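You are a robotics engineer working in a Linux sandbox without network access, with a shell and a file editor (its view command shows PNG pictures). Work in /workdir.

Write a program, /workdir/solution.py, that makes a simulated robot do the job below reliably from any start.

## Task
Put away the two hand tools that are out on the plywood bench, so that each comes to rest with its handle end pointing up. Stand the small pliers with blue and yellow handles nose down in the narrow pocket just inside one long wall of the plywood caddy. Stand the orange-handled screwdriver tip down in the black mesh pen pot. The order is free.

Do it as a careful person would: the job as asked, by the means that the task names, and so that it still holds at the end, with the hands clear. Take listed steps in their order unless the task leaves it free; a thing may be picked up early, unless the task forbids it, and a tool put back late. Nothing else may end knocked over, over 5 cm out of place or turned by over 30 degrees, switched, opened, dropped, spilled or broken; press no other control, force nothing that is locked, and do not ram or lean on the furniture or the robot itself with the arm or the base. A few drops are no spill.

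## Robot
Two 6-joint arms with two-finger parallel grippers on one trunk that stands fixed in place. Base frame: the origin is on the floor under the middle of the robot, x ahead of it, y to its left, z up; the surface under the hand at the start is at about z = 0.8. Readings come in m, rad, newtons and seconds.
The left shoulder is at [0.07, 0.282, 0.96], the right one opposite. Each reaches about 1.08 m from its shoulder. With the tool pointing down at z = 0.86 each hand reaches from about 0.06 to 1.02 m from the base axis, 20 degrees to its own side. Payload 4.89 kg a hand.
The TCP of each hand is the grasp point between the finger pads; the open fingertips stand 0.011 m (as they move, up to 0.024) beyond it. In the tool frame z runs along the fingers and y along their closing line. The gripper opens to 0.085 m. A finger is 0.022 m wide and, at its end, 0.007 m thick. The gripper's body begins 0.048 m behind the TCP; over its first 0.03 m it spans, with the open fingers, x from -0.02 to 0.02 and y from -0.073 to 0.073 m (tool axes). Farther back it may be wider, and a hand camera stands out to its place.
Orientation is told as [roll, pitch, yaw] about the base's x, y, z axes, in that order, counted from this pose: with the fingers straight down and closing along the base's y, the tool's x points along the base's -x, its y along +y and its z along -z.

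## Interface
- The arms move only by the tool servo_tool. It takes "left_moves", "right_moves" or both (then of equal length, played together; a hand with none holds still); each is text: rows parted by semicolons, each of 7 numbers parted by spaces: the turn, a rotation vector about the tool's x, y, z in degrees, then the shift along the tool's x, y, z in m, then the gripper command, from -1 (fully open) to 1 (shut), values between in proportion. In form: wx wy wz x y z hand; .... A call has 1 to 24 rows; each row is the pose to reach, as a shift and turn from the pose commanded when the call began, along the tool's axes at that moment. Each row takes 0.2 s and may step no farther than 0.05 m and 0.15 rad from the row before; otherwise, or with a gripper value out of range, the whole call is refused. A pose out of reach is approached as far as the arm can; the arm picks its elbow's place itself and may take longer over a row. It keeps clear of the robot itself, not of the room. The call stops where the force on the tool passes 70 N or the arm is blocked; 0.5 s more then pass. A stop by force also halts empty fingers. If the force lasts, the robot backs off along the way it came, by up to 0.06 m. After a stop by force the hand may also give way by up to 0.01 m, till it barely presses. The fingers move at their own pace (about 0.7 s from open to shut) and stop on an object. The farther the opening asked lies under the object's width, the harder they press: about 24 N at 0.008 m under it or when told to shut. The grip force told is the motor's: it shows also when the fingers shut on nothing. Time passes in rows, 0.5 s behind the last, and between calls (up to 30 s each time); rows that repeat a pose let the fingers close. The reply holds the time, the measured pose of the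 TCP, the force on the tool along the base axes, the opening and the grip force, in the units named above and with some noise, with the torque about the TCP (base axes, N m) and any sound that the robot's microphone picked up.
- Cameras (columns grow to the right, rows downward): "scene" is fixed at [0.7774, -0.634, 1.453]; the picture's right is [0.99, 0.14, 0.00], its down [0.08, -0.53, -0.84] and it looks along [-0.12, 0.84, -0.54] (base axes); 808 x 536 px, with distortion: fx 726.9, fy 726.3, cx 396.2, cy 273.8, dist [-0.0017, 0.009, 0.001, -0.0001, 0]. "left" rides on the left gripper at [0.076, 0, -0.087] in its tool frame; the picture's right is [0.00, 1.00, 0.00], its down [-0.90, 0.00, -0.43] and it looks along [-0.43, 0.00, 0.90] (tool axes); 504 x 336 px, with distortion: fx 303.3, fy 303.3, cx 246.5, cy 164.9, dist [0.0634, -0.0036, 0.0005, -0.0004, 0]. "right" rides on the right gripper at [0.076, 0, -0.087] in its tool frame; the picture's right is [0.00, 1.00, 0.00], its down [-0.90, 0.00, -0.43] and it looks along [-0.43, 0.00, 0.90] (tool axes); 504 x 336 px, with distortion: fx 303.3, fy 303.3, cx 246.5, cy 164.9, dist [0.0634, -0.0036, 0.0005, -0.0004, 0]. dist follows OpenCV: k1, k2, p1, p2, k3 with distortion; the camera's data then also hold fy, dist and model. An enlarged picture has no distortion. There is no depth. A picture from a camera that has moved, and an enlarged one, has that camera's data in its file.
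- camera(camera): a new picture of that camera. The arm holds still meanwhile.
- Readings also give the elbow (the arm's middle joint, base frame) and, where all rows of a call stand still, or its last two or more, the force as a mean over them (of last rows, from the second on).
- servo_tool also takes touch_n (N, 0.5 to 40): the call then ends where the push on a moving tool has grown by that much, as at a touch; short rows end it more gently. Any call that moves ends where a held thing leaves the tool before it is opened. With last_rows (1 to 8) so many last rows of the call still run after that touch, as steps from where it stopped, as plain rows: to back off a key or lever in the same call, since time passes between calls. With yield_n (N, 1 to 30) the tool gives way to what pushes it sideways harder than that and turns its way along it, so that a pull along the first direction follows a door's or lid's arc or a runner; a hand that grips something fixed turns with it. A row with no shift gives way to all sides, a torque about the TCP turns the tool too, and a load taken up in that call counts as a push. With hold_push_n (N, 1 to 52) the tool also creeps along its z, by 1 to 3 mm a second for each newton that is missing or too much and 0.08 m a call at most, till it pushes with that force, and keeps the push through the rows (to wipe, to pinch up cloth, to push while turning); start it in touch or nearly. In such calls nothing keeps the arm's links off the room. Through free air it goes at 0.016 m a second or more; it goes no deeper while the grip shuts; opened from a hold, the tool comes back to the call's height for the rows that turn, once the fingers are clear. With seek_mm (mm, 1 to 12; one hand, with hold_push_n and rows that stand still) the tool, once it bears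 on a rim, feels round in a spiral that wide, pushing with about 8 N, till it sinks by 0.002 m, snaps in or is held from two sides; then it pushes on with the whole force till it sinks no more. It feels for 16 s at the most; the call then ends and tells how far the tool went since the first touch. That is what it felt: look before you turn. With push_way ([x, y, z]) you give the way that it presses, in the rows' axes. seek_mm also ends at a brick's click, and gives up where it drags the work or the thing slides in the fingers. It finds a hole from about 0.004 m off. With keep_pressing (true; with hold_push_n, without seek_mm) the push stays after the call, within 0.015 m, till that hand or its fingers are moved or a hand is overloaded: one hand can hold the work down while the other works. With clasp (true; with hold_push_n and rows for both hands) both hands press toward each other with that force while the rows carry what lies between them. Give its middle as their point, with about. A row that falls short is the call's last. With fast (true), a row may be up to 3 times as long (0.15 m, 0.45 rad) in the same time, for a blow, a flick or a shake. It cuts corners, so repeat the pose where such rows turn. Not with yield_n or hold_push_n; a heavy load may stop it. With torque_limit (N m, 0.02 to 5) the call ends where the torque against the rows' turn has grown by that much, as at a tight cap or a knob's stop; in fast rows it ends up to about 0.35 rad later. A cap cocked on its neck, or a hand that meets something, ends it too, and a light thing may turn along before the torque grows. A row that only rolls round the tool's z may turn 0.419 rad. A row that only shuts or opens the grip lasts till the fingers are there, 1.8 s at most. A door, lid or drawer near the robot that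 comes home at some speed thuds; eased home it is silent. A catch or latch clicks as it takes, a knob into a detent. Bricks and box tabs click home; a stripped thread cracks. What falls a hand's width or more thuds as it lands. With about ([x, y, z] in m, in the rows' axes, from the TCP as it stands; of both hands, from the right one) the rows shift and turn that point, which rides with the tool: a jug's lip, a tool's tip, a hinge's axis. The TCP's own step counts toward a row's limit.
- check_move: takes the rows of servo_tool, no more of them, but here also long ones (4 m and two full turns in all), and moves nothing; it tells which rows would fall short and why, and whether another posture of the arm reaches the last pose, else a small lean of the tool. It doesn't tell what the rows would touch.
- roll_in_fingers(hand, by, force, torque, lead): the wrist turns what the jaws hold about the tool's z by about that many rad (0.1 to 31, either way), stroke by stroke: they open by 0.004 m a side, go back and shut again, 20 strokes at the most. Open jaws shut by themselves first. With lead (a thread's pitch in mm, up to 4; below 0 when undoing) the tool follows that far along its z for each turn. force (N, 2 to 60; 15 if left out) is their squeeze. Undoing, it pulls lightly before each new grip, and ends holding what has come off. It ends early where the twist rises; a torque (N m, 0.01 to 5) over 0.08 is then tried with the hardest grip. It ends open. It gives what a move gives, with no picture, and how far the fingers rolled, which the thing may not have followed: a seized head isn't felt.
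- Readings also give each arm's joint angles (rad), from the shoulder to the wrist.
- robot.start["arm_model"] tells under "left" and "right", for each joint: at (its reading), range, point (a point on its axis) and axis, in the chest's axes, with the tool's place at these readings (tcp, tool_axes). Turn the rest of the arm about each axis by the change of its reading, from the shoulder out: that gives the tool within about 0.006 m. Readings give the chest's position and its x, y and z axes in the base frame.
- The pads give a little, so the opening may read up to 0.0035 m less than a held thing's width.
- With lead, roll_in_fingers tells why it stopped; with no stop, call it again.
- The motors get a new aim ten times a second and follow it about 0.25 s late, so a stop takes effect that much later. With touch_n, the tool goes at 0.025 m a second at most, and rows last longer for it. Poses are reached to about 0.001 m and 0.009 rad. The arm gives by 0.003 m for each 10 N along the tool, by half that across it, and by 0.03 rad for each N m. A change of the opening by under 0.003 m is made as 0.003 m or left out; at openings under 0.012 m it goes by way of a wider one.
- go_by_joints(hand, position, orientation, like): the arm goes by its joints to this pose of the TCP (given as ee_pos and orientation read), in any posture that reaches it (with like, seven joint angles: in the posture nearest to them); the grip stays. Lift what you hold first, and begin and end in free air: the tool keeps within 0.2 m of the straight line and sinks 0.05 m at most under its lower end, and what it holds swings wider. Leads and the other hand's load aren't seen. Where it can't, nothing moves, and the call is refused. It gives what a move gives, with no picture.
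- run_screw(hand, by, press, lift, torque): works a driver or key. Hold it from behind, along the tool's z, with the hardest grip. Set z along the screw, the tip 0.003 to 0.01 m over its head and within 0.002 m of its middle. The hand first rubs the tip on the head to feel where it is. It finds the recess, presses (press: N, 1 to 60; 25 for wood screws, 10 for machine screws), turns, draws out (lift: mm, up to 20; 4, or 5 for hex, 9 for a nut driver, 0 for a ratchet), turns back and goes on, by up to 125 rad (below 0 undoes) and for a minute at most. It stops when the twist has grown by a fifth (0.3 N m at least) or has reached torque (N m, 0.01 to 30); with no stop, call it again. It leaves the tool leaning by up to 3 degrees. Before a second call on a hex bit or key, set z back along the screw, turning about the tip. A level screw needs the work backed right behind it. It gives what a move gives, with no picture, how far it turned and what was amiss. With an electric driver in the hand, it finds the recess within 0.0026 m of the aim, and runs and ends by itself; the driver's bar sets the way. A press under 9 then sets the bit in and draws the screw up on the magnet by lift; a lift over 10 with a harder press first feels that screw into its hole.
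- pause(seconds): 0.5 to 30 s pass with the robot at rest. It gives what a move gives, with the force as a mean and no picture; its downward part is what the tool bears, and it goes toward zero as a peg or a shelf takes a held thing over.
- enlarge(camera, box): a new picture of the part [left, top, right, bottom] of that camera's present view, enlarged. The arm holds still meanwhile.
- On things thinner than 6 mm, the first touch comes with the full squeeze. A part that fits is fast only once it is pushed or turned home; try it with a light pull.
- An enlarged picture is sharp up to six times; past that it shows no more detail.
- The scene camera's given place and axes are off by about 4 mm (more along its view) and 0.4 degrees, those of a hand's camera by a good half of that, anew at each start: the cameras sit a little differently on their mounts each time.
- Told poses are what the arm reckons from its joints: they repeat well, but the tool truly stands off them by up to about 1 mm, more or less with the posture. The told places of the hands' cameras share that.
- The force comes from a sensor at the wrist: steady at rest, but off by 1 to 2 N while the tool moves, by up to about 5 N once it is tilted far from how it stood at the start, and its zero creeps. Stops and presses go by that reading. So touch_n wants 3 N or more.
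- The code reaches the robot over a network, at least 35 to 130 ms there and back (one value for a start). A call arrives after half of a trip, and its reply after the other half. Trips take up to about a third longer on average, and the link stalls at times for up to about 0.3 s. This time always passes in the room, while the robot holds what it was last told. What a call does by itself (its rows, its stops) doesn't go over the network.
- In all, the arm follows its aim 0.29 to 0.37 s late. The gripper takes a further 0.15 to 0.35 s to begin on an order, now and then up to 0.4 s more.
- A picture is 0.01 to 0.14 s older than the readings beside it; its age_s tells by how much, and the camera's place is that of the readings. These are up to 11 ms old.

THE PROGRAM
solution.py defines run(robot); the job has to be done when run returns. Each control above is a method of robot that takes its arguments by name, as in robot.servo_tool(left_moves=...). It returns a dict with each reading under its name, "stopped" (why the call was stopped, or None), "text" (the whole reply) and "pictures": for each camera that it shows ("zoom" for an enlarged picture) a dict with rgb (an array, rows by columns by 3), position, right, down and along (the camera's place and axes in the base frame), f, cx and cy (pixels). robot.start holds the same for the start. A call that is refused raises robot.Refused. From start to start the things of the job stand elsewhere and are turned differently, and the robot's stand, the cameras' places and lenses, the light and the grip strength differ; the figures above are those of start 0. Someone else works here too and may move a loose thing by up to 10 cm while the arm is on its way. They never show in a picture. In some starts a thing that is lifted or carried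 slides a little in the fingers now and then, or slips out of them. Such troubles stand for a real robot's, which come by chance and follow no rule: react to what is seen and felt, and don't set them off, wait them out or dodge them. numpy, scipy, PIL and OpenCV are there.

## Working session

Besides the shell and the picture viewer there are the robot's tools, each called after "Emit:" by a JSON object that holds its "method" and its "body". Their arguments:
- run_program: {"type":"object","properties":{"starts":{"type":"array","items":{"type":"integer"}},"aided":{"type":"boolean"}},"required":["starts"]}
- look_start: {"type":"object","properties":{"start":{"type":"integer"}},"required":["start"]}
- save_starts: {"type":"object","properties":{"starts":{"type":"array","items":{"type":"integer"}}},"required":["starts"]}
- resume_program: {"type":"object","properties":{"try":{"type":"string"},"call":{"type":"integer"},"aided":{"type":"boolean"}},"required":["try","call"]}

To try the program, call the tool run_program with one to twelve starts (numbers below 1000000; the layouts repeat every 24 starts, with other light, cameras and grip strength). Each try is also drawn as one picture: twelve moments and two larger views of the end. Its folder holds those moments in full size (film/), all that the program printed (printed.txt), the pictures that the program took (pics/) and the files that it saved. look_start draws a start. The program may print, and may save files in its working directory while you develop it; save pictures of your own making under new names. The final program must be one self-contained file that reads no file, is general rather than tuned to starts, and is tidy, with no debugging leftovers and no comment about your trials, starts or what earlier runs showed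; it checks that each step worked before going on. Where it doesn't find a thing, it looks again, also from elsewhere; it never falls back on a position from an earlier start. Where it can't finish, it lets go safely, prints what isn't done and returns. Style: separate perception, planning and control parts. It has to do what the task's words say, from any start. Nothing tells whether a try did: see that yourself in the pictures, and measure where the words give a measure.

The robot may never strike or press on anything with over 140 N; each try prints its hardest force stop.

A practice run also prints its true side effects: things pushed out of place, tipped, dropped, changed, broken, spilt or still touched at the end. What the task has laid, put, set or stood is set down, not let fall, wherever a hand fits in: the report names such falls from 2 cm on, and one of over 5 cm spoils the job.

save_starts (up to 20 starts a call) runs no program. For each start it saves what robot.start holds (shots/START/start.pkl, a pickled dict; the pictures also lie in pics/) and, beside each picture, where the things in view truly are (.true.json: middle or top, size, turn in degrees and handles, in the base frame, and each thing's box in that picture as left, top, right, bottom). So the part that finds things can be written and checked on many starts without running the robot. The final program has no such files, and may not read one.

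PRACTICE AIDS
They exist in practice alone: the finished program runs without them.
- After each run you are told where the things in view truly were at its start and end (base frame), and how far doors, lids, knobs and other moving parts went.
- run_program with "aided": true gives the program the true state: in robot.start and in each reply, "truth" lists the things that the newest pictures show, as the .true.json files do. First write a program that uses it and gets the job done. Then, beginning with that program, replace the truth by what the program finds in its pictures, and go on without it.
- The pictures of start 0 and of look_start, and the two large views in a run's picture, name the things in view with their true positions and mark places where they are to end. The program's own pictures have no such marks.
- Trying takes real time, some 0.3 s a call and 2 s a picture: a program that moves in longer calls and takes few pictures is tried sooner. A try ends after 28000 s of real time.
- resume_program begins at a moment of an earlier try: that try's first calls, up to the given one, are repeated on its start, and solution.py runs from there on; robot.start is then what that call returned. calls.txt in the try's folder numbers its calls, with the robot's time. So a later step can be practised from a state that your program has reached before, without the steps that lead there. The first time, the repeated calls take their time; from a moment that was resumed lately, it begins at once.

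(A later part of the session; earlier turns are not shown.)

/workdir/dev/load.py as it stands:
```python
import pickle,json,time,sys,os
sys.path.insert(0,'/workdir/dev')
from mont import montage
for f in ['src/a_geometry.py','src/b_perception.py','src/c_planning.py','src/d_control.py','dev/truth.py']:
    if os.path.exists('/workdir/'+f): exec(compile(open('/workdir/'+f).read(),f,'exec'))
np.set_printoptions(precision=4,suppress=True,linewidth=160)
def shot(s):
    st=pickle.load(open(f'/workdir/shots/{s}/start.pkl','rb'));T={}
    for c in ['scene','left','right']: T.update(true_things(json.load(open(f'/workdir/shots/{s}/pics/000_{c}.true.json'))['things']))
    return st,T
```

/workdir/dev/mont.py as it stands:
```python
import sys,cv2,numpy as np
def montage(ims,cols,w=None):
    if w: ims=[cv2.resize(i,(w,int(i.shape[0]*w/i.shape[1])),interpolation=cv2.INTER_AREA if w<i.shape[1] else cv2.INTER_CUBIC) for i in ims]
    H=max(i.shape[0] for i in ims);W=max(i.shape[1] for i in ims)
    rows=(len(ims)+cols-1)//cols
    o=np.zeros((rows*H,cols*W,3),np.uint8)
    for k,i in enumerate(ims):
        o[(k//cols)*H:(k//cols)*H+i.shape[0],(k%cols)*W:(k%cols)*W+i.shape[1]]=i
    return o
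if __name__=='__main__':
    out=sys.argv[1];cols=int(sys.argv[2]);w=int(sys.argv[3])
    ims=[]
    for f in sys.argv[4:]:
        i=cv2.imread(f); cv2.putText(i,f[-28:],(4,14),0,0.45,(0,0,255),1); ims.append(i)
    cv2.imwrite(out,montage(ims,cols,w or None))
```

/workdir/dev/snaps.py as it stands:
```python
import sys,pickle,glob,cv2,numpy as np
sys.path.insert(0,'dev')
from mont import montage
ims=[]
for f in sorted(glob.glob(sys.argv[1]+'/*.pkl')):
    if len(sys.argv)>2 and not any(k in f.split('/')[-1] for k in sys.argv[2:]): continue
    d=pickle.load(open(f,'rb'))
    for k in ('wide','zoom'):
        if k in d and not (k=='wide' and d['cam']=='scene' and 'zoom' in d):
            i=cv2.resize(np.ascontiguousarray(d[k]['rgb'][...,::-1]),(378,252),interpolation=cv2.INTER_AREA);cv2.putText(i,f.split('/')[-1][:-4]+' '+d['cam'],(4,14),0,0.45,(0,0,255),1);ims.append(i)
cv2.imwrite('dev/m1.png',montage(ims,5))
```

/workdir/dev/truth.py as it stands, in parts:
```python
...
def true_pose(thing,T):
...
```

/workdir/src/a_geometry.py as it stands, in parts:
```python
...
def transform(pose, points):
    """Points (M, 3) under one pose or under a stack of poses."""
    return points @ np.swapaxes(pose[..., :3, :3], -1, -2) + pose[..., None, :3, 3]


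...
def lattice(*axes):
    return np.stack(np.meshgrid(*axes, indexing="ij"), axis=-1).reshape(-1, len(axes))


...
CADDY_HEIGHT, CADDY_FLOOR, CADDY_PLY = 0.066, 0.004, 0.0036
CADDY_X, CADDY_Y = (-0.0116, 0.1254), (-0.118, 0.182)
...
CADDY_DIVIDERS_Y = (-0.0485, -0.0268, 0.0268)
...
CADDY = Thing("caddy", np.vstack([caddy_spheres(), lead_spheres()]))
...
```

```bash
cd /workdir && for s in 29 31 35 43; do echo "=== $s"; cut -c1-200 runs/007_start$s/log.txt | grep -v -E "coiled|plywood caddy|route" | head -44; done
```

```text
=== 29
pliers left slant 54.0 top True [-0.0101  0.      0.1014]
 grip 0 0.0475 36.6 [-1.7, -1.7, 0.5] [0.1, -0.02, 0.07]
   truth {'name': 'small pliers', 'centre': [0.68, -0.186, 0.887], 'yaw': -57.0, 'tilt': 0, 'foot_top_z': [0.83, 0.943]}
   truth {'name': 'pliers handle', 'centre': [0.668, -0.168, 0.902], 'axis': [-0.84, -0.54, 0.0], 'pivot': [0.675, -0.179, 0.866], 'now': -0.0}
   nominal [[ 0.8387  0.5447  0.0025]
 [-0.5446  0.8387 -0.0012]
 [-0.0028 -0.0004  1.    ]
 [ 0.6748 -0.1787  0.8299]] [-1.2, -1.3, -0.6] 0.0475
   truth {'name': 'small pliers', 'centre': [1.017, -0.041, 0.936], 'yaw': -95.0, 'tilt': 5, 'foot_top_z': [0.878, 0.993]}
   truth {'name': 'pliers handle', 'centre': [1.019, -0.018, 0.949], 'axis': [-1.0, 0.08, -0.01], 'pivot': [1.018, -0.034, 0.915], 'now': -0.0}
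   nominal [[ 1.     -0.0028 -0.0048]
 [ 0.0024  0.9958 -0.0915]
 [ 0.005   0.0914  0.9958]
 [ 1.0177 -0.0367  0.8793]] [-0.1, -1.1, -1.0] 0.0475
 down [-0.0007 -0.0004  0.0174] [0.7, -1.7, -0.8]
STOPPED stopped in row 22 (left hand): the force on the tool changed by as much as was asked; the commanded pose now lies on the row's line, as far along as the tool got 29.7
 touch [-0.0004 -0.0002  0.0004] [0.6, -0.9, 0.2]
   truth {'name': 'small pliers', 'centre': [1.016, -0.04, 0.861], 'yaw': -95.0, 'tilt': 5, 'foot_top_z': [0.804, 0.919]}
   truth {'name': 'pliers handle', 'centre': [1.017, -0.016, 0.875], 'axis': [-1.0, 0.08, -0.01], 'pivot': [1.017, -0.032, 0.84], 'now': -0.0}
 grip 0.0558 0.0564 0.1 [0.0, -1.1, -0.3] [0.06, 0.0, 0.12]
   truth {'name': 'small pliers', 'centre': [1.017, -0.038, 0.861], 'yaw': -95.0, 'tilt': 6, 'foot_top_z': [0.804, 0.919]}
   truth {'name': 'pliers handle', 'centre': [1.018, -0.015, 0.875], 'axis': [-1.0, 0.08, 0.0], 'pivot': [1.017, -0.032, 0.84], 'now': 0.0}
   truth {'name': 'small pliers', 'centre': [1.017, -0.038, 0.861], 'yaw': -95.0, 'tilt': 6, 'foot_top_z': [0.804, 0.919]}
   truth {'name': 'pliers handle', 'centre': [1.018, -0.015, 0.875], 'axis': [-1.0, 0.08, 0.0], 'pivot': [1.017, -0.032, 0.84], 'now': 0.0}
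   truth {'name': 'small pliers', 'centre': [1.017, -0.038, 0.861], 'yaw': -95.0, 'tilt': 6, 'foot_top_z': [0.804, 0.919]}
   truth {'name': 'pliers handle', 'centre': [1.018, -0.015, 0.875], 'axis': [-1.0, 0.08, 0.0], 'pivot': [1.017, -0.032, 0.84], 'now': 0.0}
screwdriver right slant 95.0 top True [-0.0117  0.      0.139 ]
 grip 0 0.0327 37.1 [-0.3, -0.4, 0.6] [0.05, -0.03, 0.01]
   truth {'name': 'cross screwdriver', 'centre': [0.825, -0.01, 0.846], 'yaw': 145.0, 'tilt': 0, 'foot_top_z': [0.83, 0.862], 'handles': [[0.871, -0.042, 0.845]]}
   truth {'name': 'pen pot', 'centre': [0.914, -0.151, 0.849], 'yaw': -73.0, 'tilt': 0, 'foot_top_z': [0.8, 0.898]}
   nominal [[-0.003  -0.0003 -1.    ]
 [ 0.5743  0.8186 -0.002 ]
 [ 0.8186 -0.5743 -0.0023]
 [ 0.7422  0.0487  0.8453]] [-0.4, -0.5, -1.0] 0.0327
   truth {'name': 'cross screwdriver', 'centre': [0.937, -0.168, 1.016], 'yaw': 144.0, 'tilt': 74, 'foot_top_z': [0.914, 1.119], 'handles': [[0.95, -0.178, 1.07]]}
   truth {'name': 'pen pot', 'centre': [0.914, -0.151, 0.849], 'yaw': -73.0, 'tilt': 0, 'foot_top_z': [0.8, 0.898]}
   nominal [[ 0.7738 -0.5628 -0.2908]
 [ 0.5879  0.8089 -0.001 ]
 [ 0.2358 -0.1702  0.9568]
 [ 0.9135 -0.1511  0.919 ]] [-1.5, -5.1, 0.8] 0.0323
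 down [-0.0003  0.0002  0.018 ] [-1.7, -4.9, 1.3]
STOPPED stopped in row 20 (right hand): the force on the tool changed by as much as was asked; the commanded pose now lies on the row's line, as far along as the tool got 64.1
 touch [0.0002 0.0001 0.0019] [-1.0, -4.7, 2.5]
   truth {'name': 'cross screwdriver', 'centre': [0.938, -0.168, 0.905], 'yaw': 143.0, 'tilt': 74, 'foot_top_z': [0.802, 1.007], 'handles': [[0.951, -0.178, 0.959]]}
=== 31
pliers right slant 46.0 top True [-0.009   0.      0.1027]
 grip 0 0.0475 24.4 [0.4, 0.5, -0.9] [-0.12, 0.02, -0.04]
   truth {'name': 'small pliers', 'centre': [0.645, -0.101, 0.886], 'yaw': -138.0, 'tilt': 1, 'foot_top_z': [0.829, 0.942]}
   truth {'name': 'pliers handle', 'centre': [0.662, -0.086, 0.902], 'axis': [-0.67, 0.74, 0.01], 'pivot': [0.652, -0.095, 0.865], 'now': -0.0}
   nominal [[ 0.6692 -0.743  -0.0059]
 [ 0.743   0.6693 -0.    ]
 [ 0.0039 -0.0043  1.    ]
 [ 0.6516 -0.0947  0.8296]] [0.3, 0.8, -2.8] 0.0475
   truth {'name': 'small pliers', 'centre': [0.965, -0.04, 0.936], 'yaw': -94.0, 'tilt': 5, 'foot_top_z': [0.879, 0.994]}
   truth {'name': 'pliers handle', 'centre': [0.966, -0.016, 0.95], 'axis': [-1.0, 0.06, -0.02], 'pivot': [0.966, -0.033, 0.915], 'now': -0.0}
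   nominal [[ 1.     -0.0041  0.0043]
 [ 0.0044  0.996  -0.0893]
 [-0.0039  0.0894  0.996 ]
 [ 0.967  -0.036   0.8805]] [-0.3, -0.1, -3.2] 0.0475
 down [0.0005 0.     0.0178] [0.2, -0.2, -3.1]
STOPPED stopped in row 21 (right hand): the force on the tool changed by as much as was asked; the commanded pose now lies on the row's line, as far along as the tool got 29.0
 touch [0.0006 0.     0.0012] [0.2, -0.2, -1.5]
   truth {'name': 'small pliers', 'centre': [0.964, -0.039, 0.861], 'yaw': -98.0, 'tilt': 6, 'foot_top_z': [0.803, 0.919]}
   truth {'name': 'pliers handle', 'centre': [0.967, -0.016, 0.875], 'axis': [-0.99, 0.14, -0.05], 'pivot': [0.967, -0.032, 0.84], 'now': -0.0}
 grip 0.0558 0.0564 0.0 [-0.2, -0.3, -2.7] [-0.01, -0.27, 0.09]
   truth {'name': 'small pliers', 'centre': [0.964, -0.038, 0.861], 'yaw': -98.0, 'tilt': 7, 'foot_top_z': [0.803, 0.919]}
   truth {'name': 'pliers handle', 'centre': [0.967, -0.014, 0.875], 'axis': [-0.99, 0.14, -0.06], 'pivot': [0.966, -0.031, 0.84], 'now': 0.0}
   truth {'name': 'small pliers', 'centre': [0.964, -0.038, 0.861], 'yaw': -98.0, 'tilt': 7, 'foot_top_z': [0.803, 0.919]}
   truth {'name': 'pliers handle', 'centre': [0.967, -0.014, 0.875], 'axis': [-0.99, 0.14, -0.06], 'pivot': [0.966, -0.031, 0.84], 'now': 0.0}
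SHORT (np.float64(0.0029784719942213007), np.float64(0.004051153016184472))
   truth {'name': 'small pliers', 'centre': [0.964, -0.038, 0.861], 'yaw': -98.0, 'tilt': 7, 'foot_top_z': [0.803, 0.919]}
   truth {'name': 'pliers handle', 'centre': [0.967, -0.014, 0.875], 'axis': [-0.99, 0.14, -0.06], 'pivot': [0.966, -0.031, 0.84], 'now': 0.0}
screwdriver left slant 85.0 top True [-0.0117  0.      0.156 ]
MOVED at pre 46.5
   truth {'name': 'cross screwdriver', 'centre': [0.634, -0.108, 0.816], 'yaw': -3.0, 'tilt': 26, 'foot_top_z': [0.793, 0.838], 'handles': [[0.578, -0.105, 0.816]]}
   truth {'name': 'pen pot', 'centre': [0.81, -0.201, 0.849], 'yaw': -109.0, 'tilt': 0, 'foot_top_z': [0.8, 0.898]}
screwdriver left slant 85.0 top True [-0.0117  0.      0.156 ]
 grip 0 0.0331 24.6 [0.1, 0.0, 0.0] [-0.05, 0.06, 0.01]
   truth {'name': 'cross screwdriver', 'centre': [0.631, -0.118, 0.845], 'yaw': -3.0, 'tilt': 0, 'foot_top_z': [0.829, 0.861], 'handles': [[0.574, -0.115, 0.844]]}
   truth {'name': 'pen pot', 'centre': [0.81, -0.201, 0.849], 'yaw': -109.0, 'tilt': 0, 'foot_top_z': [0.8, 0.898]}
   nominal [[-0.0003  0.     -1.    ]
 [-0.052  -0.9986  0.    ]
 [-0.9986  0.052   0.0003]
 [ 0.733  -0.1232  0.8452]] [0.2, 0.2, -1.4] 0.0331
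   truth {'name': 'cross screwdriver', 'centre': [0.83, -0.223, 1.015], 'yaw': 132.0, 'tilt': 72, 'foot_top_z': [0.912, 1.117], 'handles': [[0.841, -0.236, 1.068]]}
   truth {'name': 'pen pot', 'centre': [0.81, -0.201, 0.849], 'yaw': -109.0, 'tilt': 0, 'foot_top_z': [0.8, 0.898]}
   nominal [[ 0.6415 -0.7057 -0.3008]
 [ 0.7392  0.6735 -0.0034]
 [ 0.205  -0.2201  0.9537]
=== 35
pliers right slant 46.0 top True [-0.009   0.      0.1027]
 grip 0 0.0475 29.6 [-0.7, -1.2, 0.3] [0.12, -0.04, 0.06]
   truth {'name': 'small pliers', 'centre': [0.604, -0.15, 0.885], 'yaw': -150.0, 'tilt': 1, 'foot_top_z': [0.829, 0.942]}
   truth {'name': 'pliers handle', 'centre': [0.624, -0.138, 0.901], 'axis': [-0.5, 0.86, 0.0], 'pivot': [0.612, -0.145, 0.865], 'now': -0.0}
   nominal [[ 0.4984 -0.8669  0.0001]
 [ 0.8669  0.4984 -0.0014]
 [ 0.0011  0.0008  1.    ]
 [ 0.6121 -0.1447  0.8291]] [-1.0, -0.9, -0.8] 0.0475
SHORT (np.float64(0.002169439880179769), np.float64(0.009382813555883227))
   truth {'name': 'small pliers', 'centre': [0.965, 0.013, 0.938], 'yaw': -79.0, 'tilt': 5, 'foot_top_z': [0.88, 0.995]}
   truth {'name': 'pliers handle', 'centre': [0.96, 0.036, 0.951], 'axis': [-0.98, -0.2, -0.02], 'pivot': [0.964, 0.02, 0.917], 'now': -0.0}
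   nominal [[ 1.      0.0084  0.0017]
 [-0.0082  0.9965 -0.0833]
 [-0.0024  0.0833  0.9965]
 [ 0.9654  0.0163  0.8807]] [-0.2, 0.8, 0.0] 0.0471
 down [0.0006 0.0004 0.0188] [-0.3, 0.2, 0.4]
STOPPED stopped in row 11 (right hand): the force on the tool changed by as much as was asked; the commanded pose now lies on the row's line, as far along as the tool got 28.0
 touch [0.0006 0.     0.0119] [0.2, 0.1, 1.2]
   truth {'name': 'small pliers', 'centre': [0.969, 0.012, 0.873], 'yaw': -77.0, 'tilt': 6, 'foot_top_z': [0.815, 0.931]}
   truth {'name': 'pliers handle', 'centre': [0.963, 0.035, 0.886], 'axis': [-0.97, -0.23, -0.06], 'pivot': [0.969, 0.019, 0.852], 'now': -0.0}
 grip 0.0558 0.0555 0.2 [-0.5, 0.2, 0.4] [-0.02, -0.04, -0.06]
   truth {'name': 'small pliers', 'centre': [0.968, 0.011, 0.861], 'yaw': -85.0, 'tilt': 7, 'foot_top_z': [0.803, 0.919]}
   truth {'name': 'pliers handle', 'centre': [0.964, 0.035, 0.875], 'axis': [-0.99, -0.09, -0.08], 'pivot': [0.969, 0.018, 0.84], 'now': 0.6}
   truth {'name': 'small pliers', 'centre': [0.968, 0.011, 0.861], 'yaw': -85.0, 'tilt': 7, 'foot_top_z': [0.803, 0.919]}
   truth {'name': 'pliers handle', 'centre': [0.964, 0.035, 0.875], 'axis': [-0.99, -0.09, -0.08], 'pivot': [0.969, 0.018, 0.84], 'now': 0.6}
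SHORT (np.float64(0.002633008490457903), np.float64(0.006268132022767475))
   truth {'name': 'small pliers', 'centre': [0.968, 0.011, 0.861], 'yaw': -85.0, 'tilt': 7, 'foot_top_z': [0.803, 0.919]}
   truth {'name': 'pliers handle', 'centre': [0.964, 0.035, 0.875], 'axis': [-0.99, -0.09, -0.08], 'pivot': [0.969, 0.018, 0.84], 'now': 0.6}
screwdriver left slant 95.0 top False [-0.0117  0.      0.154 ]
Traceback (most recent call last):
  File "solution.py", line 667, in run
    try: _run(robot)
         ~~~~^^^^^^^
  File "solution.py", line 628, in run
    goto(h,shift(0.07*Z)@pre if space(h).clearance((shift(0.07*Z)@pre)[None],0.07)[0]>0 else pre);b.snap('hover',h,pts(tool,P[tool]),P[tool])
    ~~~~^^^^^^^^^^^^^^^^^^^^^^^^^^^^^^^^^^^^^^^^^^^^^^^^^^^^^^^^^^^^^^^^^^^^^^^^^^^^^^^^^^^^^^^^^
  File "solution.py", line 615, in goto
    return b.follow(h,path)
           ~~~~~~~~^^^^^^^^
  File "solution.py", line 583, in follow
    d,a=gap_between(path[:-1],path[1:]);L=np.r_[0,np.cumsum(np.maximum(d/step,a/tn)+1e-6)]
                    ~~~~^^^^^
TypeError: 'NoneType' object is not subscriptable
=== 43
pliers right slant 50.0 top True [-0.0096  0.      0.1021]
 grip 0 0.0476 28.1 [-1.3, 2.0, -0.9] [-0.32, -0.13, -0.04]
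   truth {'name': 'small pliers', 'centre': [0.676, 0.034, 0.887], 'yaw': 45.0, 'tilt': 0, 'foot_top_z': [0.831, 0.943]}
   truth {'name': 'pliers handle', 'centre': [0.66, 0.018, 0.903], 'axis': [0.71, -0.71, 0.0], 'pivot': [0.67, 0.027, 0.867], 'now': -0.0}
   nominal [[ 0.7071 -0.7071  0.0013]
 [ 0.7071  0.7071 -0.0032]
 [ 0.0013  0.0032  1.    ]
 [ 0.6697  0.0269  0.8306]] [-1.0, 0.6, -1.9] 0.0476
   truth {'name': 'small pliers', 'centre': [0.967, 0.081, 0.935], 'yaw': 90.0, 'tilt': 4, 'foot_top_z': [0.878, 0.993]}
   truth {'name': 'pliers handle', 'centre': [0.967, 0.06, 0.953], 'axis': [1.0, 0.01, 0.0], 'pivot': [0.967, 0.07, 0.916], 'now': -0.0}
   nominal [[ 1.      0.0041  0.0008]
 [-0.004   0.9963 -0.0863]
 [-0.0011  0.0862  0.9963]
 [ 0.9673  0.0667  0.8804]] [-1.2, -0.6, -1.5] 0.0476
 down [-0.0001  0.      0.0175] [-1.0, -0.4, -1.5]
STOPPED stopped in row 22 (right hand): the force on the tool changed by as much as was asked; the commanded pose now lies on the row's line, as far along as the tool got 31.8
 touch [-0.0001 -0.0003  0.0002] [-1.2, -0.2, -0.1]
   truth {'name': 'small pliers', 'centre': [0.967, 0.079, 0.86], 'yaw': 90.0, 'tilt': 4, 'foot_top_z': [0.802, 0.917]}
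   truth {'name': 'pliers handle', 'centre': [0.967, 0.058, 0.877], 'axis': [1.0, 0.01, 0.0], 'pivot': [0.967, 0.069, 0.84], 'now': -0.0}
 grip 0.0558 0.0564 0.0 [-1.7, -0.3, -0.5] [-0.06, -0.18, 0.09]
   truth {'name': 'small pliers', 'centre': [0.966, 0.079, 0.86], 'yaw': 90.0, 'tilt': 5, 'foot_top_z': [0.802, 0.917]}
   truth {'name': 'pliers handle', 'centre': [0.967, 0.059, 0.877], 'axis': [1.0, 0.0, 0.0], 'pivot': [0.966, 0.069, 0.84], 'now': 0.0}
   truth {'name': 'small pliers', 'centre': [0.966, 0.079, 0.86], 'yaw': 90.0, 'tilt': 5, 'foot_top_z': [0.802, 0.917]}
   truth {'name': 'pliers handle', 'centre': [0.967, 0.059, 0.877], 'axis': [1.0, 0.0, 0.0], 'pivot': [0.966, 0.069, 0.84], 'now': 0.0}
   truth {'name': 'small pliers', 'centre': [0.966, 0.079, 0.86], 'yaw': 90.0, 'tilt': 5, 'foot_top_z': [0.802, 0.917]}
   truth {'name': 'pliers handle', 'centre': [0.967, 0.059, 0.877], 'axis': [1.0, 0.0, 0.0], 'pivot': [0.966, 0.069, 0.84], 'now': 0.0}
screwdriver left slant 85.0 top False [-0.0117  0.      0.156 ]
MOVED at pre 51.1
   truth {'name': 'cross screwdriver', 'centre': [0.735, 0.162, 0.815], 'yaw': -98.0, 'tilt': 0, 'foot_top_z': [0.799, 0.831], 'handles': [[0.742, 0.218, 0.815]]}
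   truth {'name': 'pen pot', 'centre': [0.894, 0.15, 0.849], 'yaw': -95.0, 'tilt': 0, 'foot_top_z': [0.8, 0.898]}
screwdriver left slant 85.0 top False [-0.0117  0.      0.156 ]
 grip 0 0.0337 27.8 [-0.9, 0.4, 3.2] [-0.03, -0.01, -0.01]
   truth {'name': 'cross screwdriver', 'centre': [0.732, 0.176, 0.844], 'yaw': -98.0, 'tilt': 0, 'foot_top_z': [0.829, 0.86], 'handles': [[0.74, 0.232, 0.844]]}
   truth {'name': 'pen pot', 'centre': [0.894, 0.15, 0.849], 'yaw': -95.0, 'tilt': 0, 'foot_top_z': [0.8, 0.898]}
   nominal [[ 0.0005  0.0032 -1.    ]
 [-0.9902  0.1393  0.    ]
 [ 0.1393  0.9902  0.0033]
 [ 0.7186  0.0748  0.8442]] [-0.6, -0.3, -0.5] 0.0337
   truth {'name': 'cross screwdriver', 'centre': [0.923, 0.146, 1.014], 'yaw': 168.0, 'tilt': 73, 'foot_top_z': [0.912, 1.116], 'handles': [[0.94, 0.142, 1.068]]}
   truth {'name': 'pen pot', 'centre': [0.894, 0.15, 0.849], 'yaw': -95.0, 'tilt': 0, 'foot_top_z': [0.8, 0.898]}
   nominal [[ 0.9339 -0.2008 -0.296 ]
 [ 0.2081  0.9781 -0.0072]
 [ 0.2909 -0.0549  0.9552]
 [ 0.8933  0.1494  0.9188]] [-3.8, 0.0, 1.0] 0.0337
```

```bash
cd /workdir && cat runs/007_start39/calls.txt | cut -c1-150 | head -24; cat runs/007_start39/printed.txt; ls runs/007_start39 runs/007_start39/film; cat runs/007_start45/calls.txt | cut -c1-110 | tail -22
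```

```text
1 2.8 s servo_tool
2 5.5 s servo_tool
3 5.5 s camera
4 5.6 s camera
5 12.0 s servo_tool
6 12.1 s camera
7 12.2 s enlarge
8 13.4 s servo_tool
9 13.4 s camera
10 13.5 s enlarge
11 15.3 s servo_tool
12 15.3 s camera
13 17.6 s servo_tool
14 19.0 s servo_tool
15 19.1 s camera
16 19.1 s enlarge
17 20.1 s servo_tool
18 20.1 s camera
19 20.2 s enlarge
20 20.3 s camera
21 20.4 s enlarge
22 20.5 s camera
23 20.6 s enlarge
24 23.8 s servo_tool
Traceback (most recent call last):
  File "solution.py", line 667, in run
    try: _run(robot)
         ~~~~^^^^^^^
  File "solution.py", line 661, in run
    b.show(*names)
    ~~~~~~^^^^^^^^
  File "solution.py", line 605, in show
    for n in names: print('   truth',{k:v for k,v in s.T[n].items() if k in('name','centre','yaw','tilt','foot_top_z','now','pivot','axis','handles')})
                                                     ~~~^^^
KeyError: 'coiled usb lead'
runs/007_start39:
01_park.pkl
02_park.pkl
03_hover.pkl
04_pre.pkl
05_on.pkl
06_lift.pkl
07_entry.pkl
08_entry.pkl
09_entry.pkl
10_done.pkl
11_done.pkl
12_done.pkl
calls.txt
film
film.png
log.txt
pics
printed.txt
solution.py

runs/007_start39/film:
00_0s.png
01_5s.png
02_5s.png
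03_12s.png
04_12s.png
05_18s.png
06_18s.png
07_20s.png
08_20s.png
09_24s.png
10_24s.png
11_24s.png
52 64.5 s servo_tool
53 64.6 s camera
54 66.2 s servo_tool
55 67.8 s servo_tool
56 68.0 s camera
57 68.1 s enlarge
58 70.5 s servo_tool
59 70.6 s camera
60 70.7 s enlarge
61 70.8 s camera
62 70.9 s enlarge
63 71.0 s camera
64 71.2 s enlarge
65 74.8 s servo_tool
66 74.9 s camera
67 75.0 s enlarge
68 75.1 s camera
69 75.3 s enlarge
70 75.4 s camera
71 75.5 s enlarge
72 86.2 s pause
73 86.2 s camera
```

```bash
cd /workdir && python dev/snaps.py runs/007_start35 && python - <<'E'
import cv2,sys
sys.path.insert(0,'dev')
from mont import montage
ims=[cv2.imread(f'shots/{s}/pics/000_scene.png') for s in range(0,12)]
cv2.imwrite('dev/m2.png',montage(ims,3,640))
E
```

```text
(no output)
```

View /workdir/dev/m1.png

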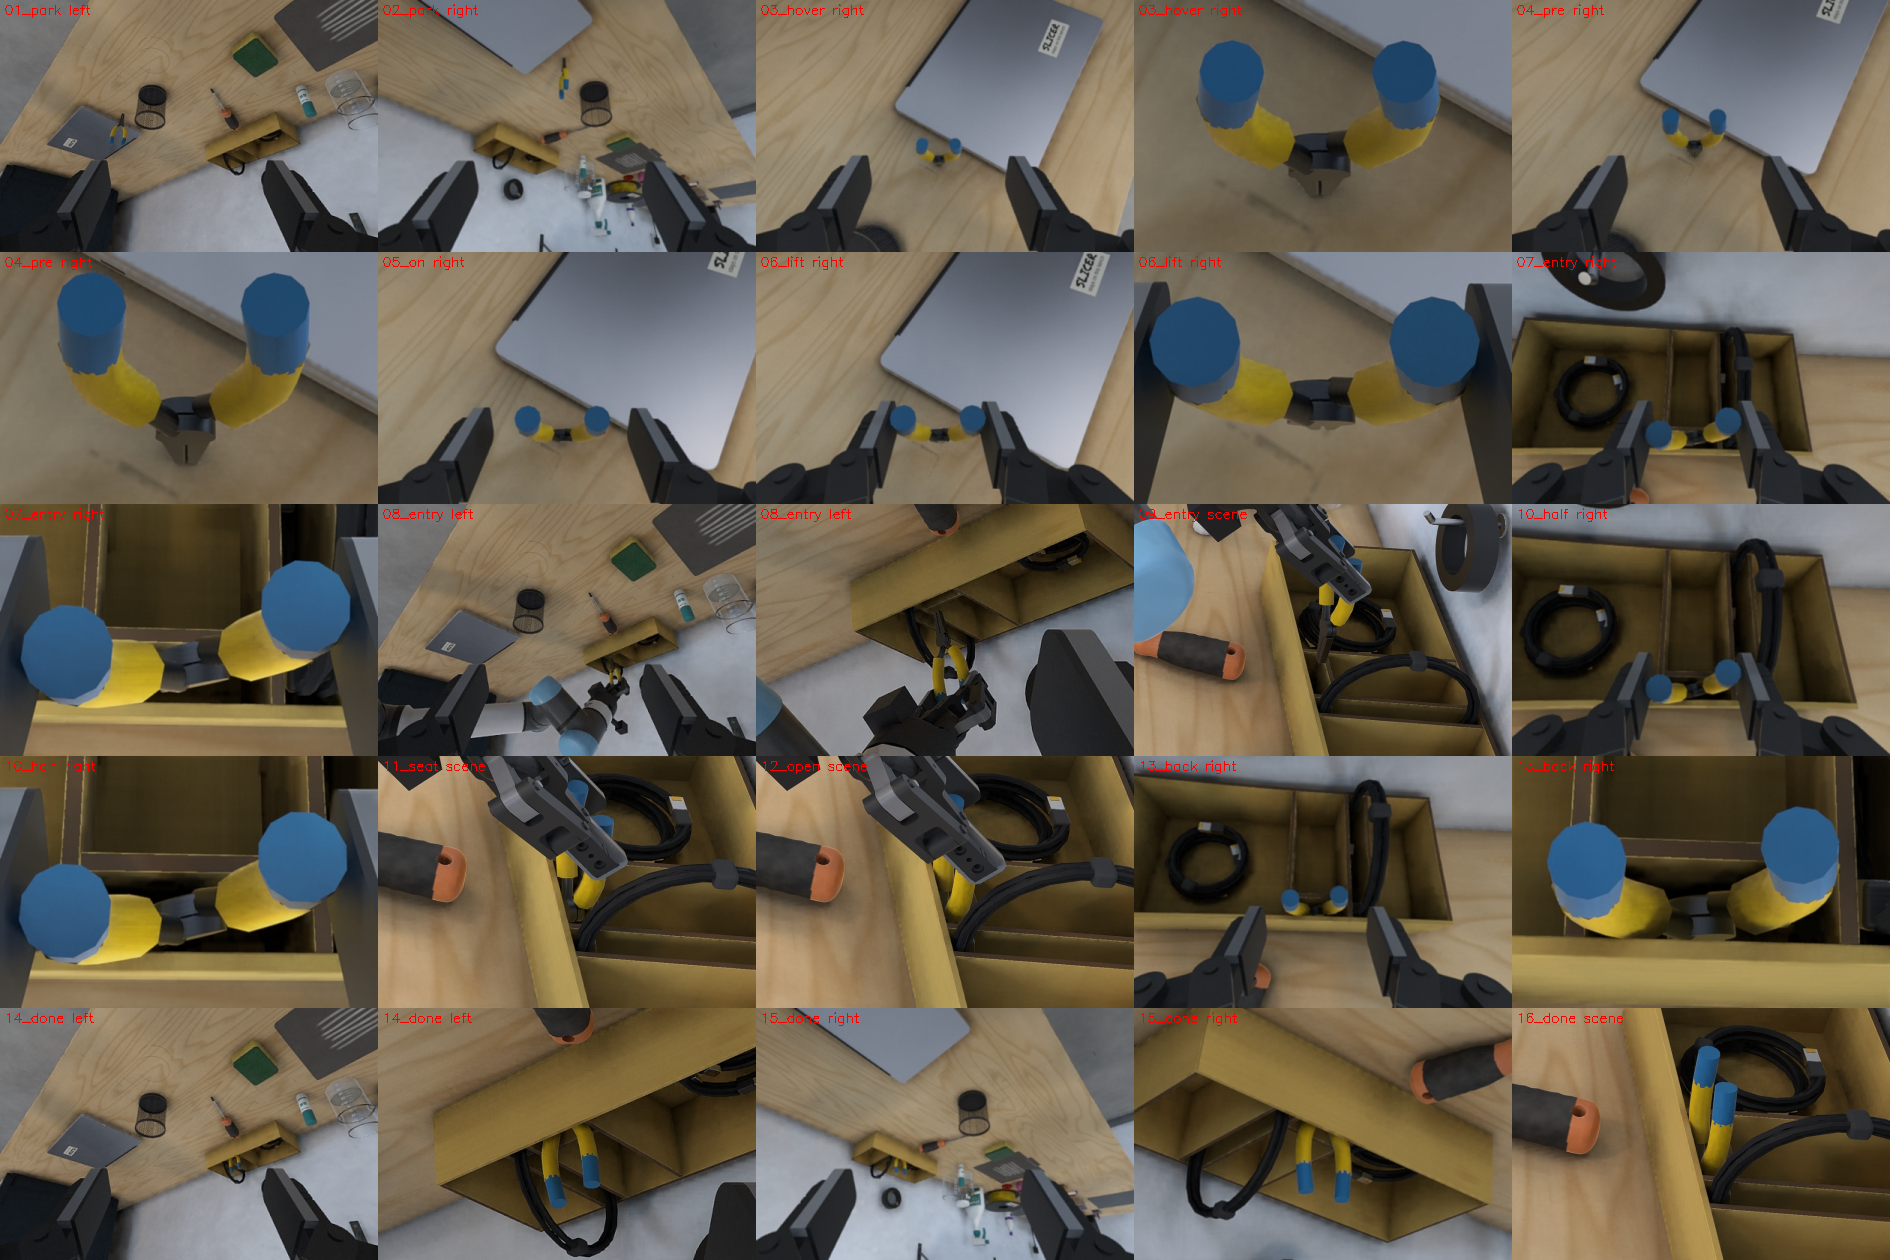

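View /workdir/dev/m2.png

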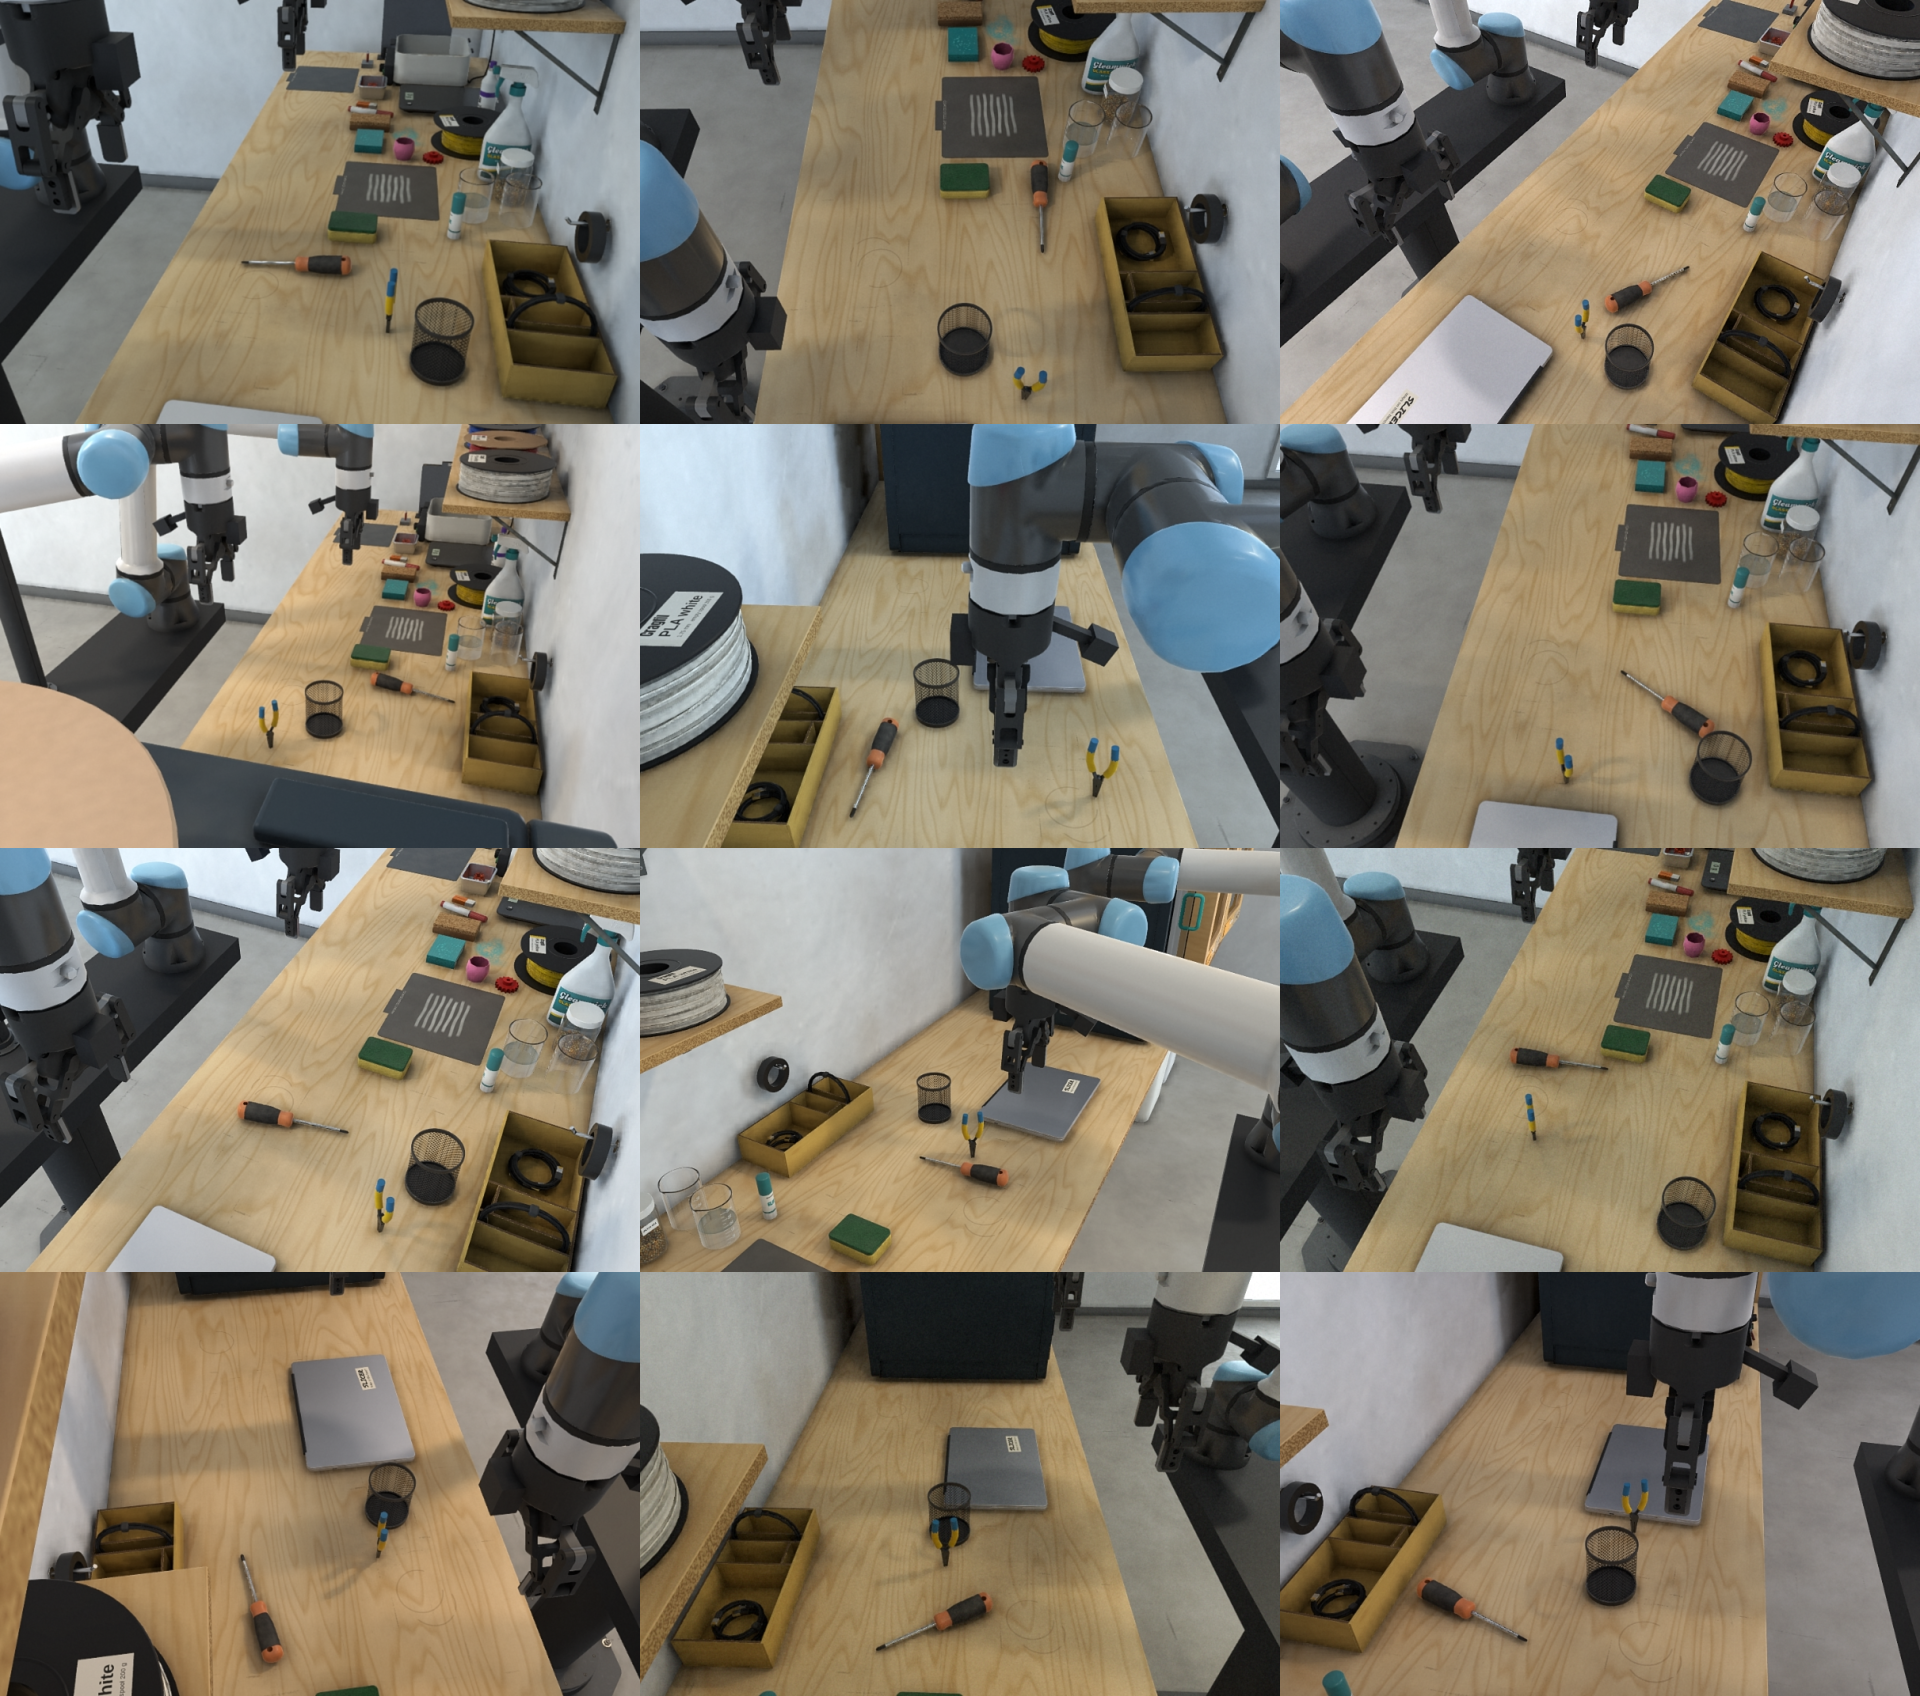

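```bash
cd /workdir && python - <<'E'
import sys;sys.path.insert(0,'dev')
exec(open('dev/load.py').read())
import glob
st,T=shot(3)
print({k:(v if k!='rgb' else v.shape) for k,v in st['pictures']['left'].items()})
for k,v in T.items(): print(k,{a:b for a,b in v.items() if a not in('name','box')})
# exposure constancy: bench median in pictures of one run
for run in ['007_start35','007_start29']:
  for f in sorted(glob.glob(f'runs/{run}/*.pkl')):
    d=pickle.load(open(f,'rb'));p=d['wide'];g=lattice(np.arange(0.4,0.9,0.01),np.arange(-0.2,0.2,0.01),[0.8])-p['position']
    z=g@p['along'];uv=np.c_[p['f']*(g@p['right'])/z+p['cx'],p['f']*(g@p['down'])/z+p['cy']].astype(int);H,W=p['rgb'].shape[:2]
    ok=(z>0)&(uv[:,0]>=0)&(uv[:,0]<W)&(uv[:,1]>=0)&(uv[:,1]<H)
    print(f[-16:],d['cam'],ok.sum(),np.median(p['rgb'][uv[ok,1],uv[ok,0]],axis=0) if ok.any() else None, p['rgb'].mean().round())
E
```

```text
{'position': array([0.5387, 0.2768, 1.2081]), 'right': array([-0.0015,  1.    , -0.0006]), 'down': array([0.9018, 0.0016, 0.4323]), 'along': array([ 0.4323,  0.0002, -0.9018]), 'f': 303.3, 'cx': 246.5, 'cy': 164.9, 'fy': 303.3, 'dist': array([ 0.0634, -0.0036,  0.0005, -0.0004,  0.    ]), 'model': 'radial', 'age_s': 0.046, 'rgb': (336, 504, 3)}
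small pliers {'centre': [0.52, -0.036, 0.856], 'size': [0.033, 0.012, 0.113], 'yaw': 57.0, 'tilt': 0, 'foot_top_z': [0.8, 0.913]}
front pocket of the caddy {'top': [0.917, 0.068, 0.804], 'size': [0.05, 0.016], 'yaw': -90.0}
cross screwdriver {'centre': [0.779, 0.221, 0.815], 'size': [0.204, 0.034, 0.031], 'yaw': -10.0, 'tilt': 0, 'foot_top_z': [0.8, 0.831], 'handles': [[0.723, 0.23, 0.815]]}
pen pot {'centre': [0.607, 0.049, 0.849], 'size': [0.08, 0.08, 0.098], 'yaw': -157.0, 'tilt': 0, 'foot_top_z': [0.8, 0.898]}
sponge {'centre': [0.66, 0.33, 0.816], 'corners': [[0.705, 0.3, 0.829], [0.705, 0.36, 0.803], [0.615, 0.36, 0.803], [0.615, 0.3, 0.803]], 'top_z': 0.832}
pliers handle {'centre': [0.508, -0.055, 0.872], 'moves': 'turns', 'axis': [0.84, -0.54, 0.0], 'pivot': [0.515, -0.043, 0.836], 'now': 0.0, 'shut_open': [0.0, 28.0]}
full white filament spool {'centre': [0.92, 0.42, 1.273], 'size': [0.2, 0.2, 0.066], 'yaw': -90.0, 'tilt': 0, 'foot_top_z': [1.24, 1.306]}
glue stick {'centre': [0.86, 0.35, 0.848], 'size': [0.025, 0.024, 0.097], 'yaw': -90.0, 'tilt': 0, 'foot_top_z': [0.8, 0.897]}
used print sheet {'centre': [0.718, 0.525, 0.801], 'size': [0.245, 0.234, 0.002], 'yaw': -90.0, 'tilt': 0, 'foot_top_z': [0.8, 0.802]}
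beaker of water {'centre': [0.9, 0.435, 0.847], 'size': [0.075, 0.071, 0.095], 'yaw': -90.0, 'tilt': 0, 'foot_top_z': [0.8, 0.895]}
laptop lid {'centre': [0.554, -0.287, 0.813], 'handles': [[0.445, -0.287, 0.813]], 'moves': 'turns', 'axis': [0.0, 1.0, 0.0], 'pivot': [0.662, -0.287, 0.812], 'now': -0.0, 'shut_open': [0.0, 125.0]}
laptop {'centre': [0.554, -0.287, 0.805], 'size': [0.31, 0.218, 0.01], 'yaw': -90.0, 'tilt': 0, 'foot_top_z': [0.8, 0.81]}
rt35/01_park.pkl left 1987 [142. 123.  95.] 100.0
rt35/02_park.pkl right 1980 [138. 121.  95.] 110.0
t35/03_hover.pkl right 881 [139. 128. 104.] 114.0
art35/04_pre.pkl right 721 [133. 122.  99.] 109.0
tart35/05_on.pkl right 463 [133. 124. 100.] 114.0
rt35/06_lift.pkl right 532 [137. 126. 103.] 115.0
t35/07_entry.pkl right 0 None 80.0
t35/08_entry.pkl left 1988 [130.  112.   87.5] 94.0
t35/09_entry.pkl scene 1973 [145. 131. 106.] 121.0
rt35/10_half.pkl right 0 None 67.0
rt35/11_seat.pkl scene 1973 [140. 130. 106.] 117.0
rt35/12_open.pkl scene 1973 [140. 130. 106.] 117.0
rt35/13_back.pkl right 79 [39. 41. 45.] 73.0
rt35/14_done.pkl left 1989 [148. 128.  99.] 104.0
rt35/15_done.pkl right 1984 [150. 132. 104.] 119.0
rt35/16_done.pkl scene 1973 [164. 142. 110.] 122.0
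rt29/01_park.pkl left 1988 [163. 141. 106.] 112.0
rt29/02_park.pkl right 1984 [163. 139. 106.] 121.0
t29/03_hover.pkl left 1369 [136. 117.  88.] 97.0
art29/04_pre.pkl left 1132 [155. 134. 101.] 113.0
tart29/05_on.pkl left 931 [143. 124.  93.] 102.0
rt29/06_lift.pkl left 1064 [141. 122.  91.] 98.0
t29/07_entry.pkl left 0 None 79.0
t29/08_entry.pkl right 1984 [142. 120.  92.] 105.0
t29/09_entry.pkl scene 1483 [140. 123.  99.] 99.0
rt29/10_half.pkl left 0 None 72.0
rt29/11_seat.pkl scene 1483 [138. 125.  98.] 102.0
rt29/12_open.pkl scene 1483 [138. 125.  98.] 102.0
rt29/13_back.pkl left 0 None 83.0
rt29/14_done.pkl left 1986 [166. 144. 108.] 114.0
rt29/15_done.pkl right 1984 [149. 127.  97.] 111.0
rt29/16_done.pkl scene 1483 [155. 132. 100.] 108.0
t29/17_hover.pkl right 600 [132. 111.  85.] 93.0
art29/18_pre.pkl right 594 [130. 110.  84.] 92.0
tart29/19_on.pkl right 261 [94. 78. 60.] 76.0
rt29/20_lift.pkl right 425 [123.  99.  78.] 86.0
t29/21_entry.pkl right 0 None 113.0
t29/22_entry.pkl left 1988 [146. 125.  95.] 106.0
t29/23_entry.pkl scene 1483 [137. 117.  89.] 106.0
rt29/24_half.pkl right 0 None 90.0
rt29/25_seat.pkl scene 1483 [130. 112.  85.] 105.0
rt29/26_open.pkl scene 1483 [130. 112.  85.] 105.0
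rt29/27_back.pkl right 0 None 94.0
rt29/28_done.pkl left 1988 [168. 146. 109.] 114.0
rt29/29_done.pkl right 1979 [158. 135. 104.] 117.0
rt29/30_done.pkl scene 1483 [156. 133. 101.] 109.0
art29/31_end.pkl scene 1483 [157. 133. 101.] 109.0
```

```bash
cd /workdir && cat > src/b_perception.py <<'E'


# ======================================================================================
# Perception
# ======================================================================================

class View:
    """One picture without distortion, with its camera and with what the robot hides in it."""

    def __init__(self, picture, error, hiding=np.zeros((0, 4))):
        self.place, self.error = np.array(picture["position"]), error
        self.axes = np.array([picture["right"], picture["down"], picture["along"]]).T
        self.f, self.centre = picture["f"], np.array([picture["cx"], picture["cy"]])
        self.rgb = np.float32(picture["rgb"])
        self.shape = self.rgb.shape[:2]
        self.blocked = np.full(self.shape, np.inf, np.float32)
        if "dist" in picture:
            given, wanted = (np.array([[self.f, 0, self.centre[0]], [0, fy, self.centre[1]], [0, 0, 1]])
                             for fy in (picture["fy"], self.f))
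            maps = cv2.initUndistortRectifyMap(given, np.array(picture["dist"]), None, wanted, self.shape[::-1], cv2.CV_32FC1)
            self.rgb = cv2.remap(self.rgb, *maps, cv2.INTER_LINEAR, borderMode=cv2.BORDER_REPLICATE)

    def project(self, points):
        local = (points - self.place) @ self.axes
        depth = local[..., 2]
        return self.f * local[..., :2] / np.maximum(depth, 0.005)[..., None] + self.centre, depth
E
cat > dev/t_caddy.py <<'E'
exec(open('/workdir/dev/load.py').read())
ims=[]
for f in ['runs/007_start35/13_back.pkl','runs/007_start35/07_entry.pkl','runs/007_start29/13_back.pkl','runs/007_start43/07_entry.pkl']:
    d=pickle.load(open(f,'rb'));s=int(f.split('start')[1][:2]);st,T=shot(s%24);C=true_pose(CADDY,T)
    v=View(d['wide'],0);im=cv2.resize(np.uint8(np.clip(v.rgb*1.6,0,255))[...,::-1],None,fx=2,fy=2,interpolation=cv2.INTER_CUBIC)
    def rect(x0,x1,y0,y1,z=CADDY_HEIGHT):
        uv,_=v.project(transform(C,np.array([[x0,y0,z],[x1,y0,z],[x1,y1,z],[x0,y1,z]])));cv2.polylines(im,[np.int32((uv*2+0.5)*16)],True,(0,255,0),1,cv2.LINE_AA,4)
    p=CADDY_PLY
    (a,b),(r,l)=CADDY_X,CADDY_Y
    rect(a,b,r,l);rect(a+p,b-p,r+p,l-p)
    for y in CADDY_DIVIDERS_Y: rect(a+p,b-p,y-p/2,y+p/2)
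    rect(0.008,0.008+p,-0.025,0.025)
    ims.append(im)
cv2.imwrite('dev/m1.png',montage(ims,2))
E
python dev/t_caddy.py
```

```text
(no output)
```

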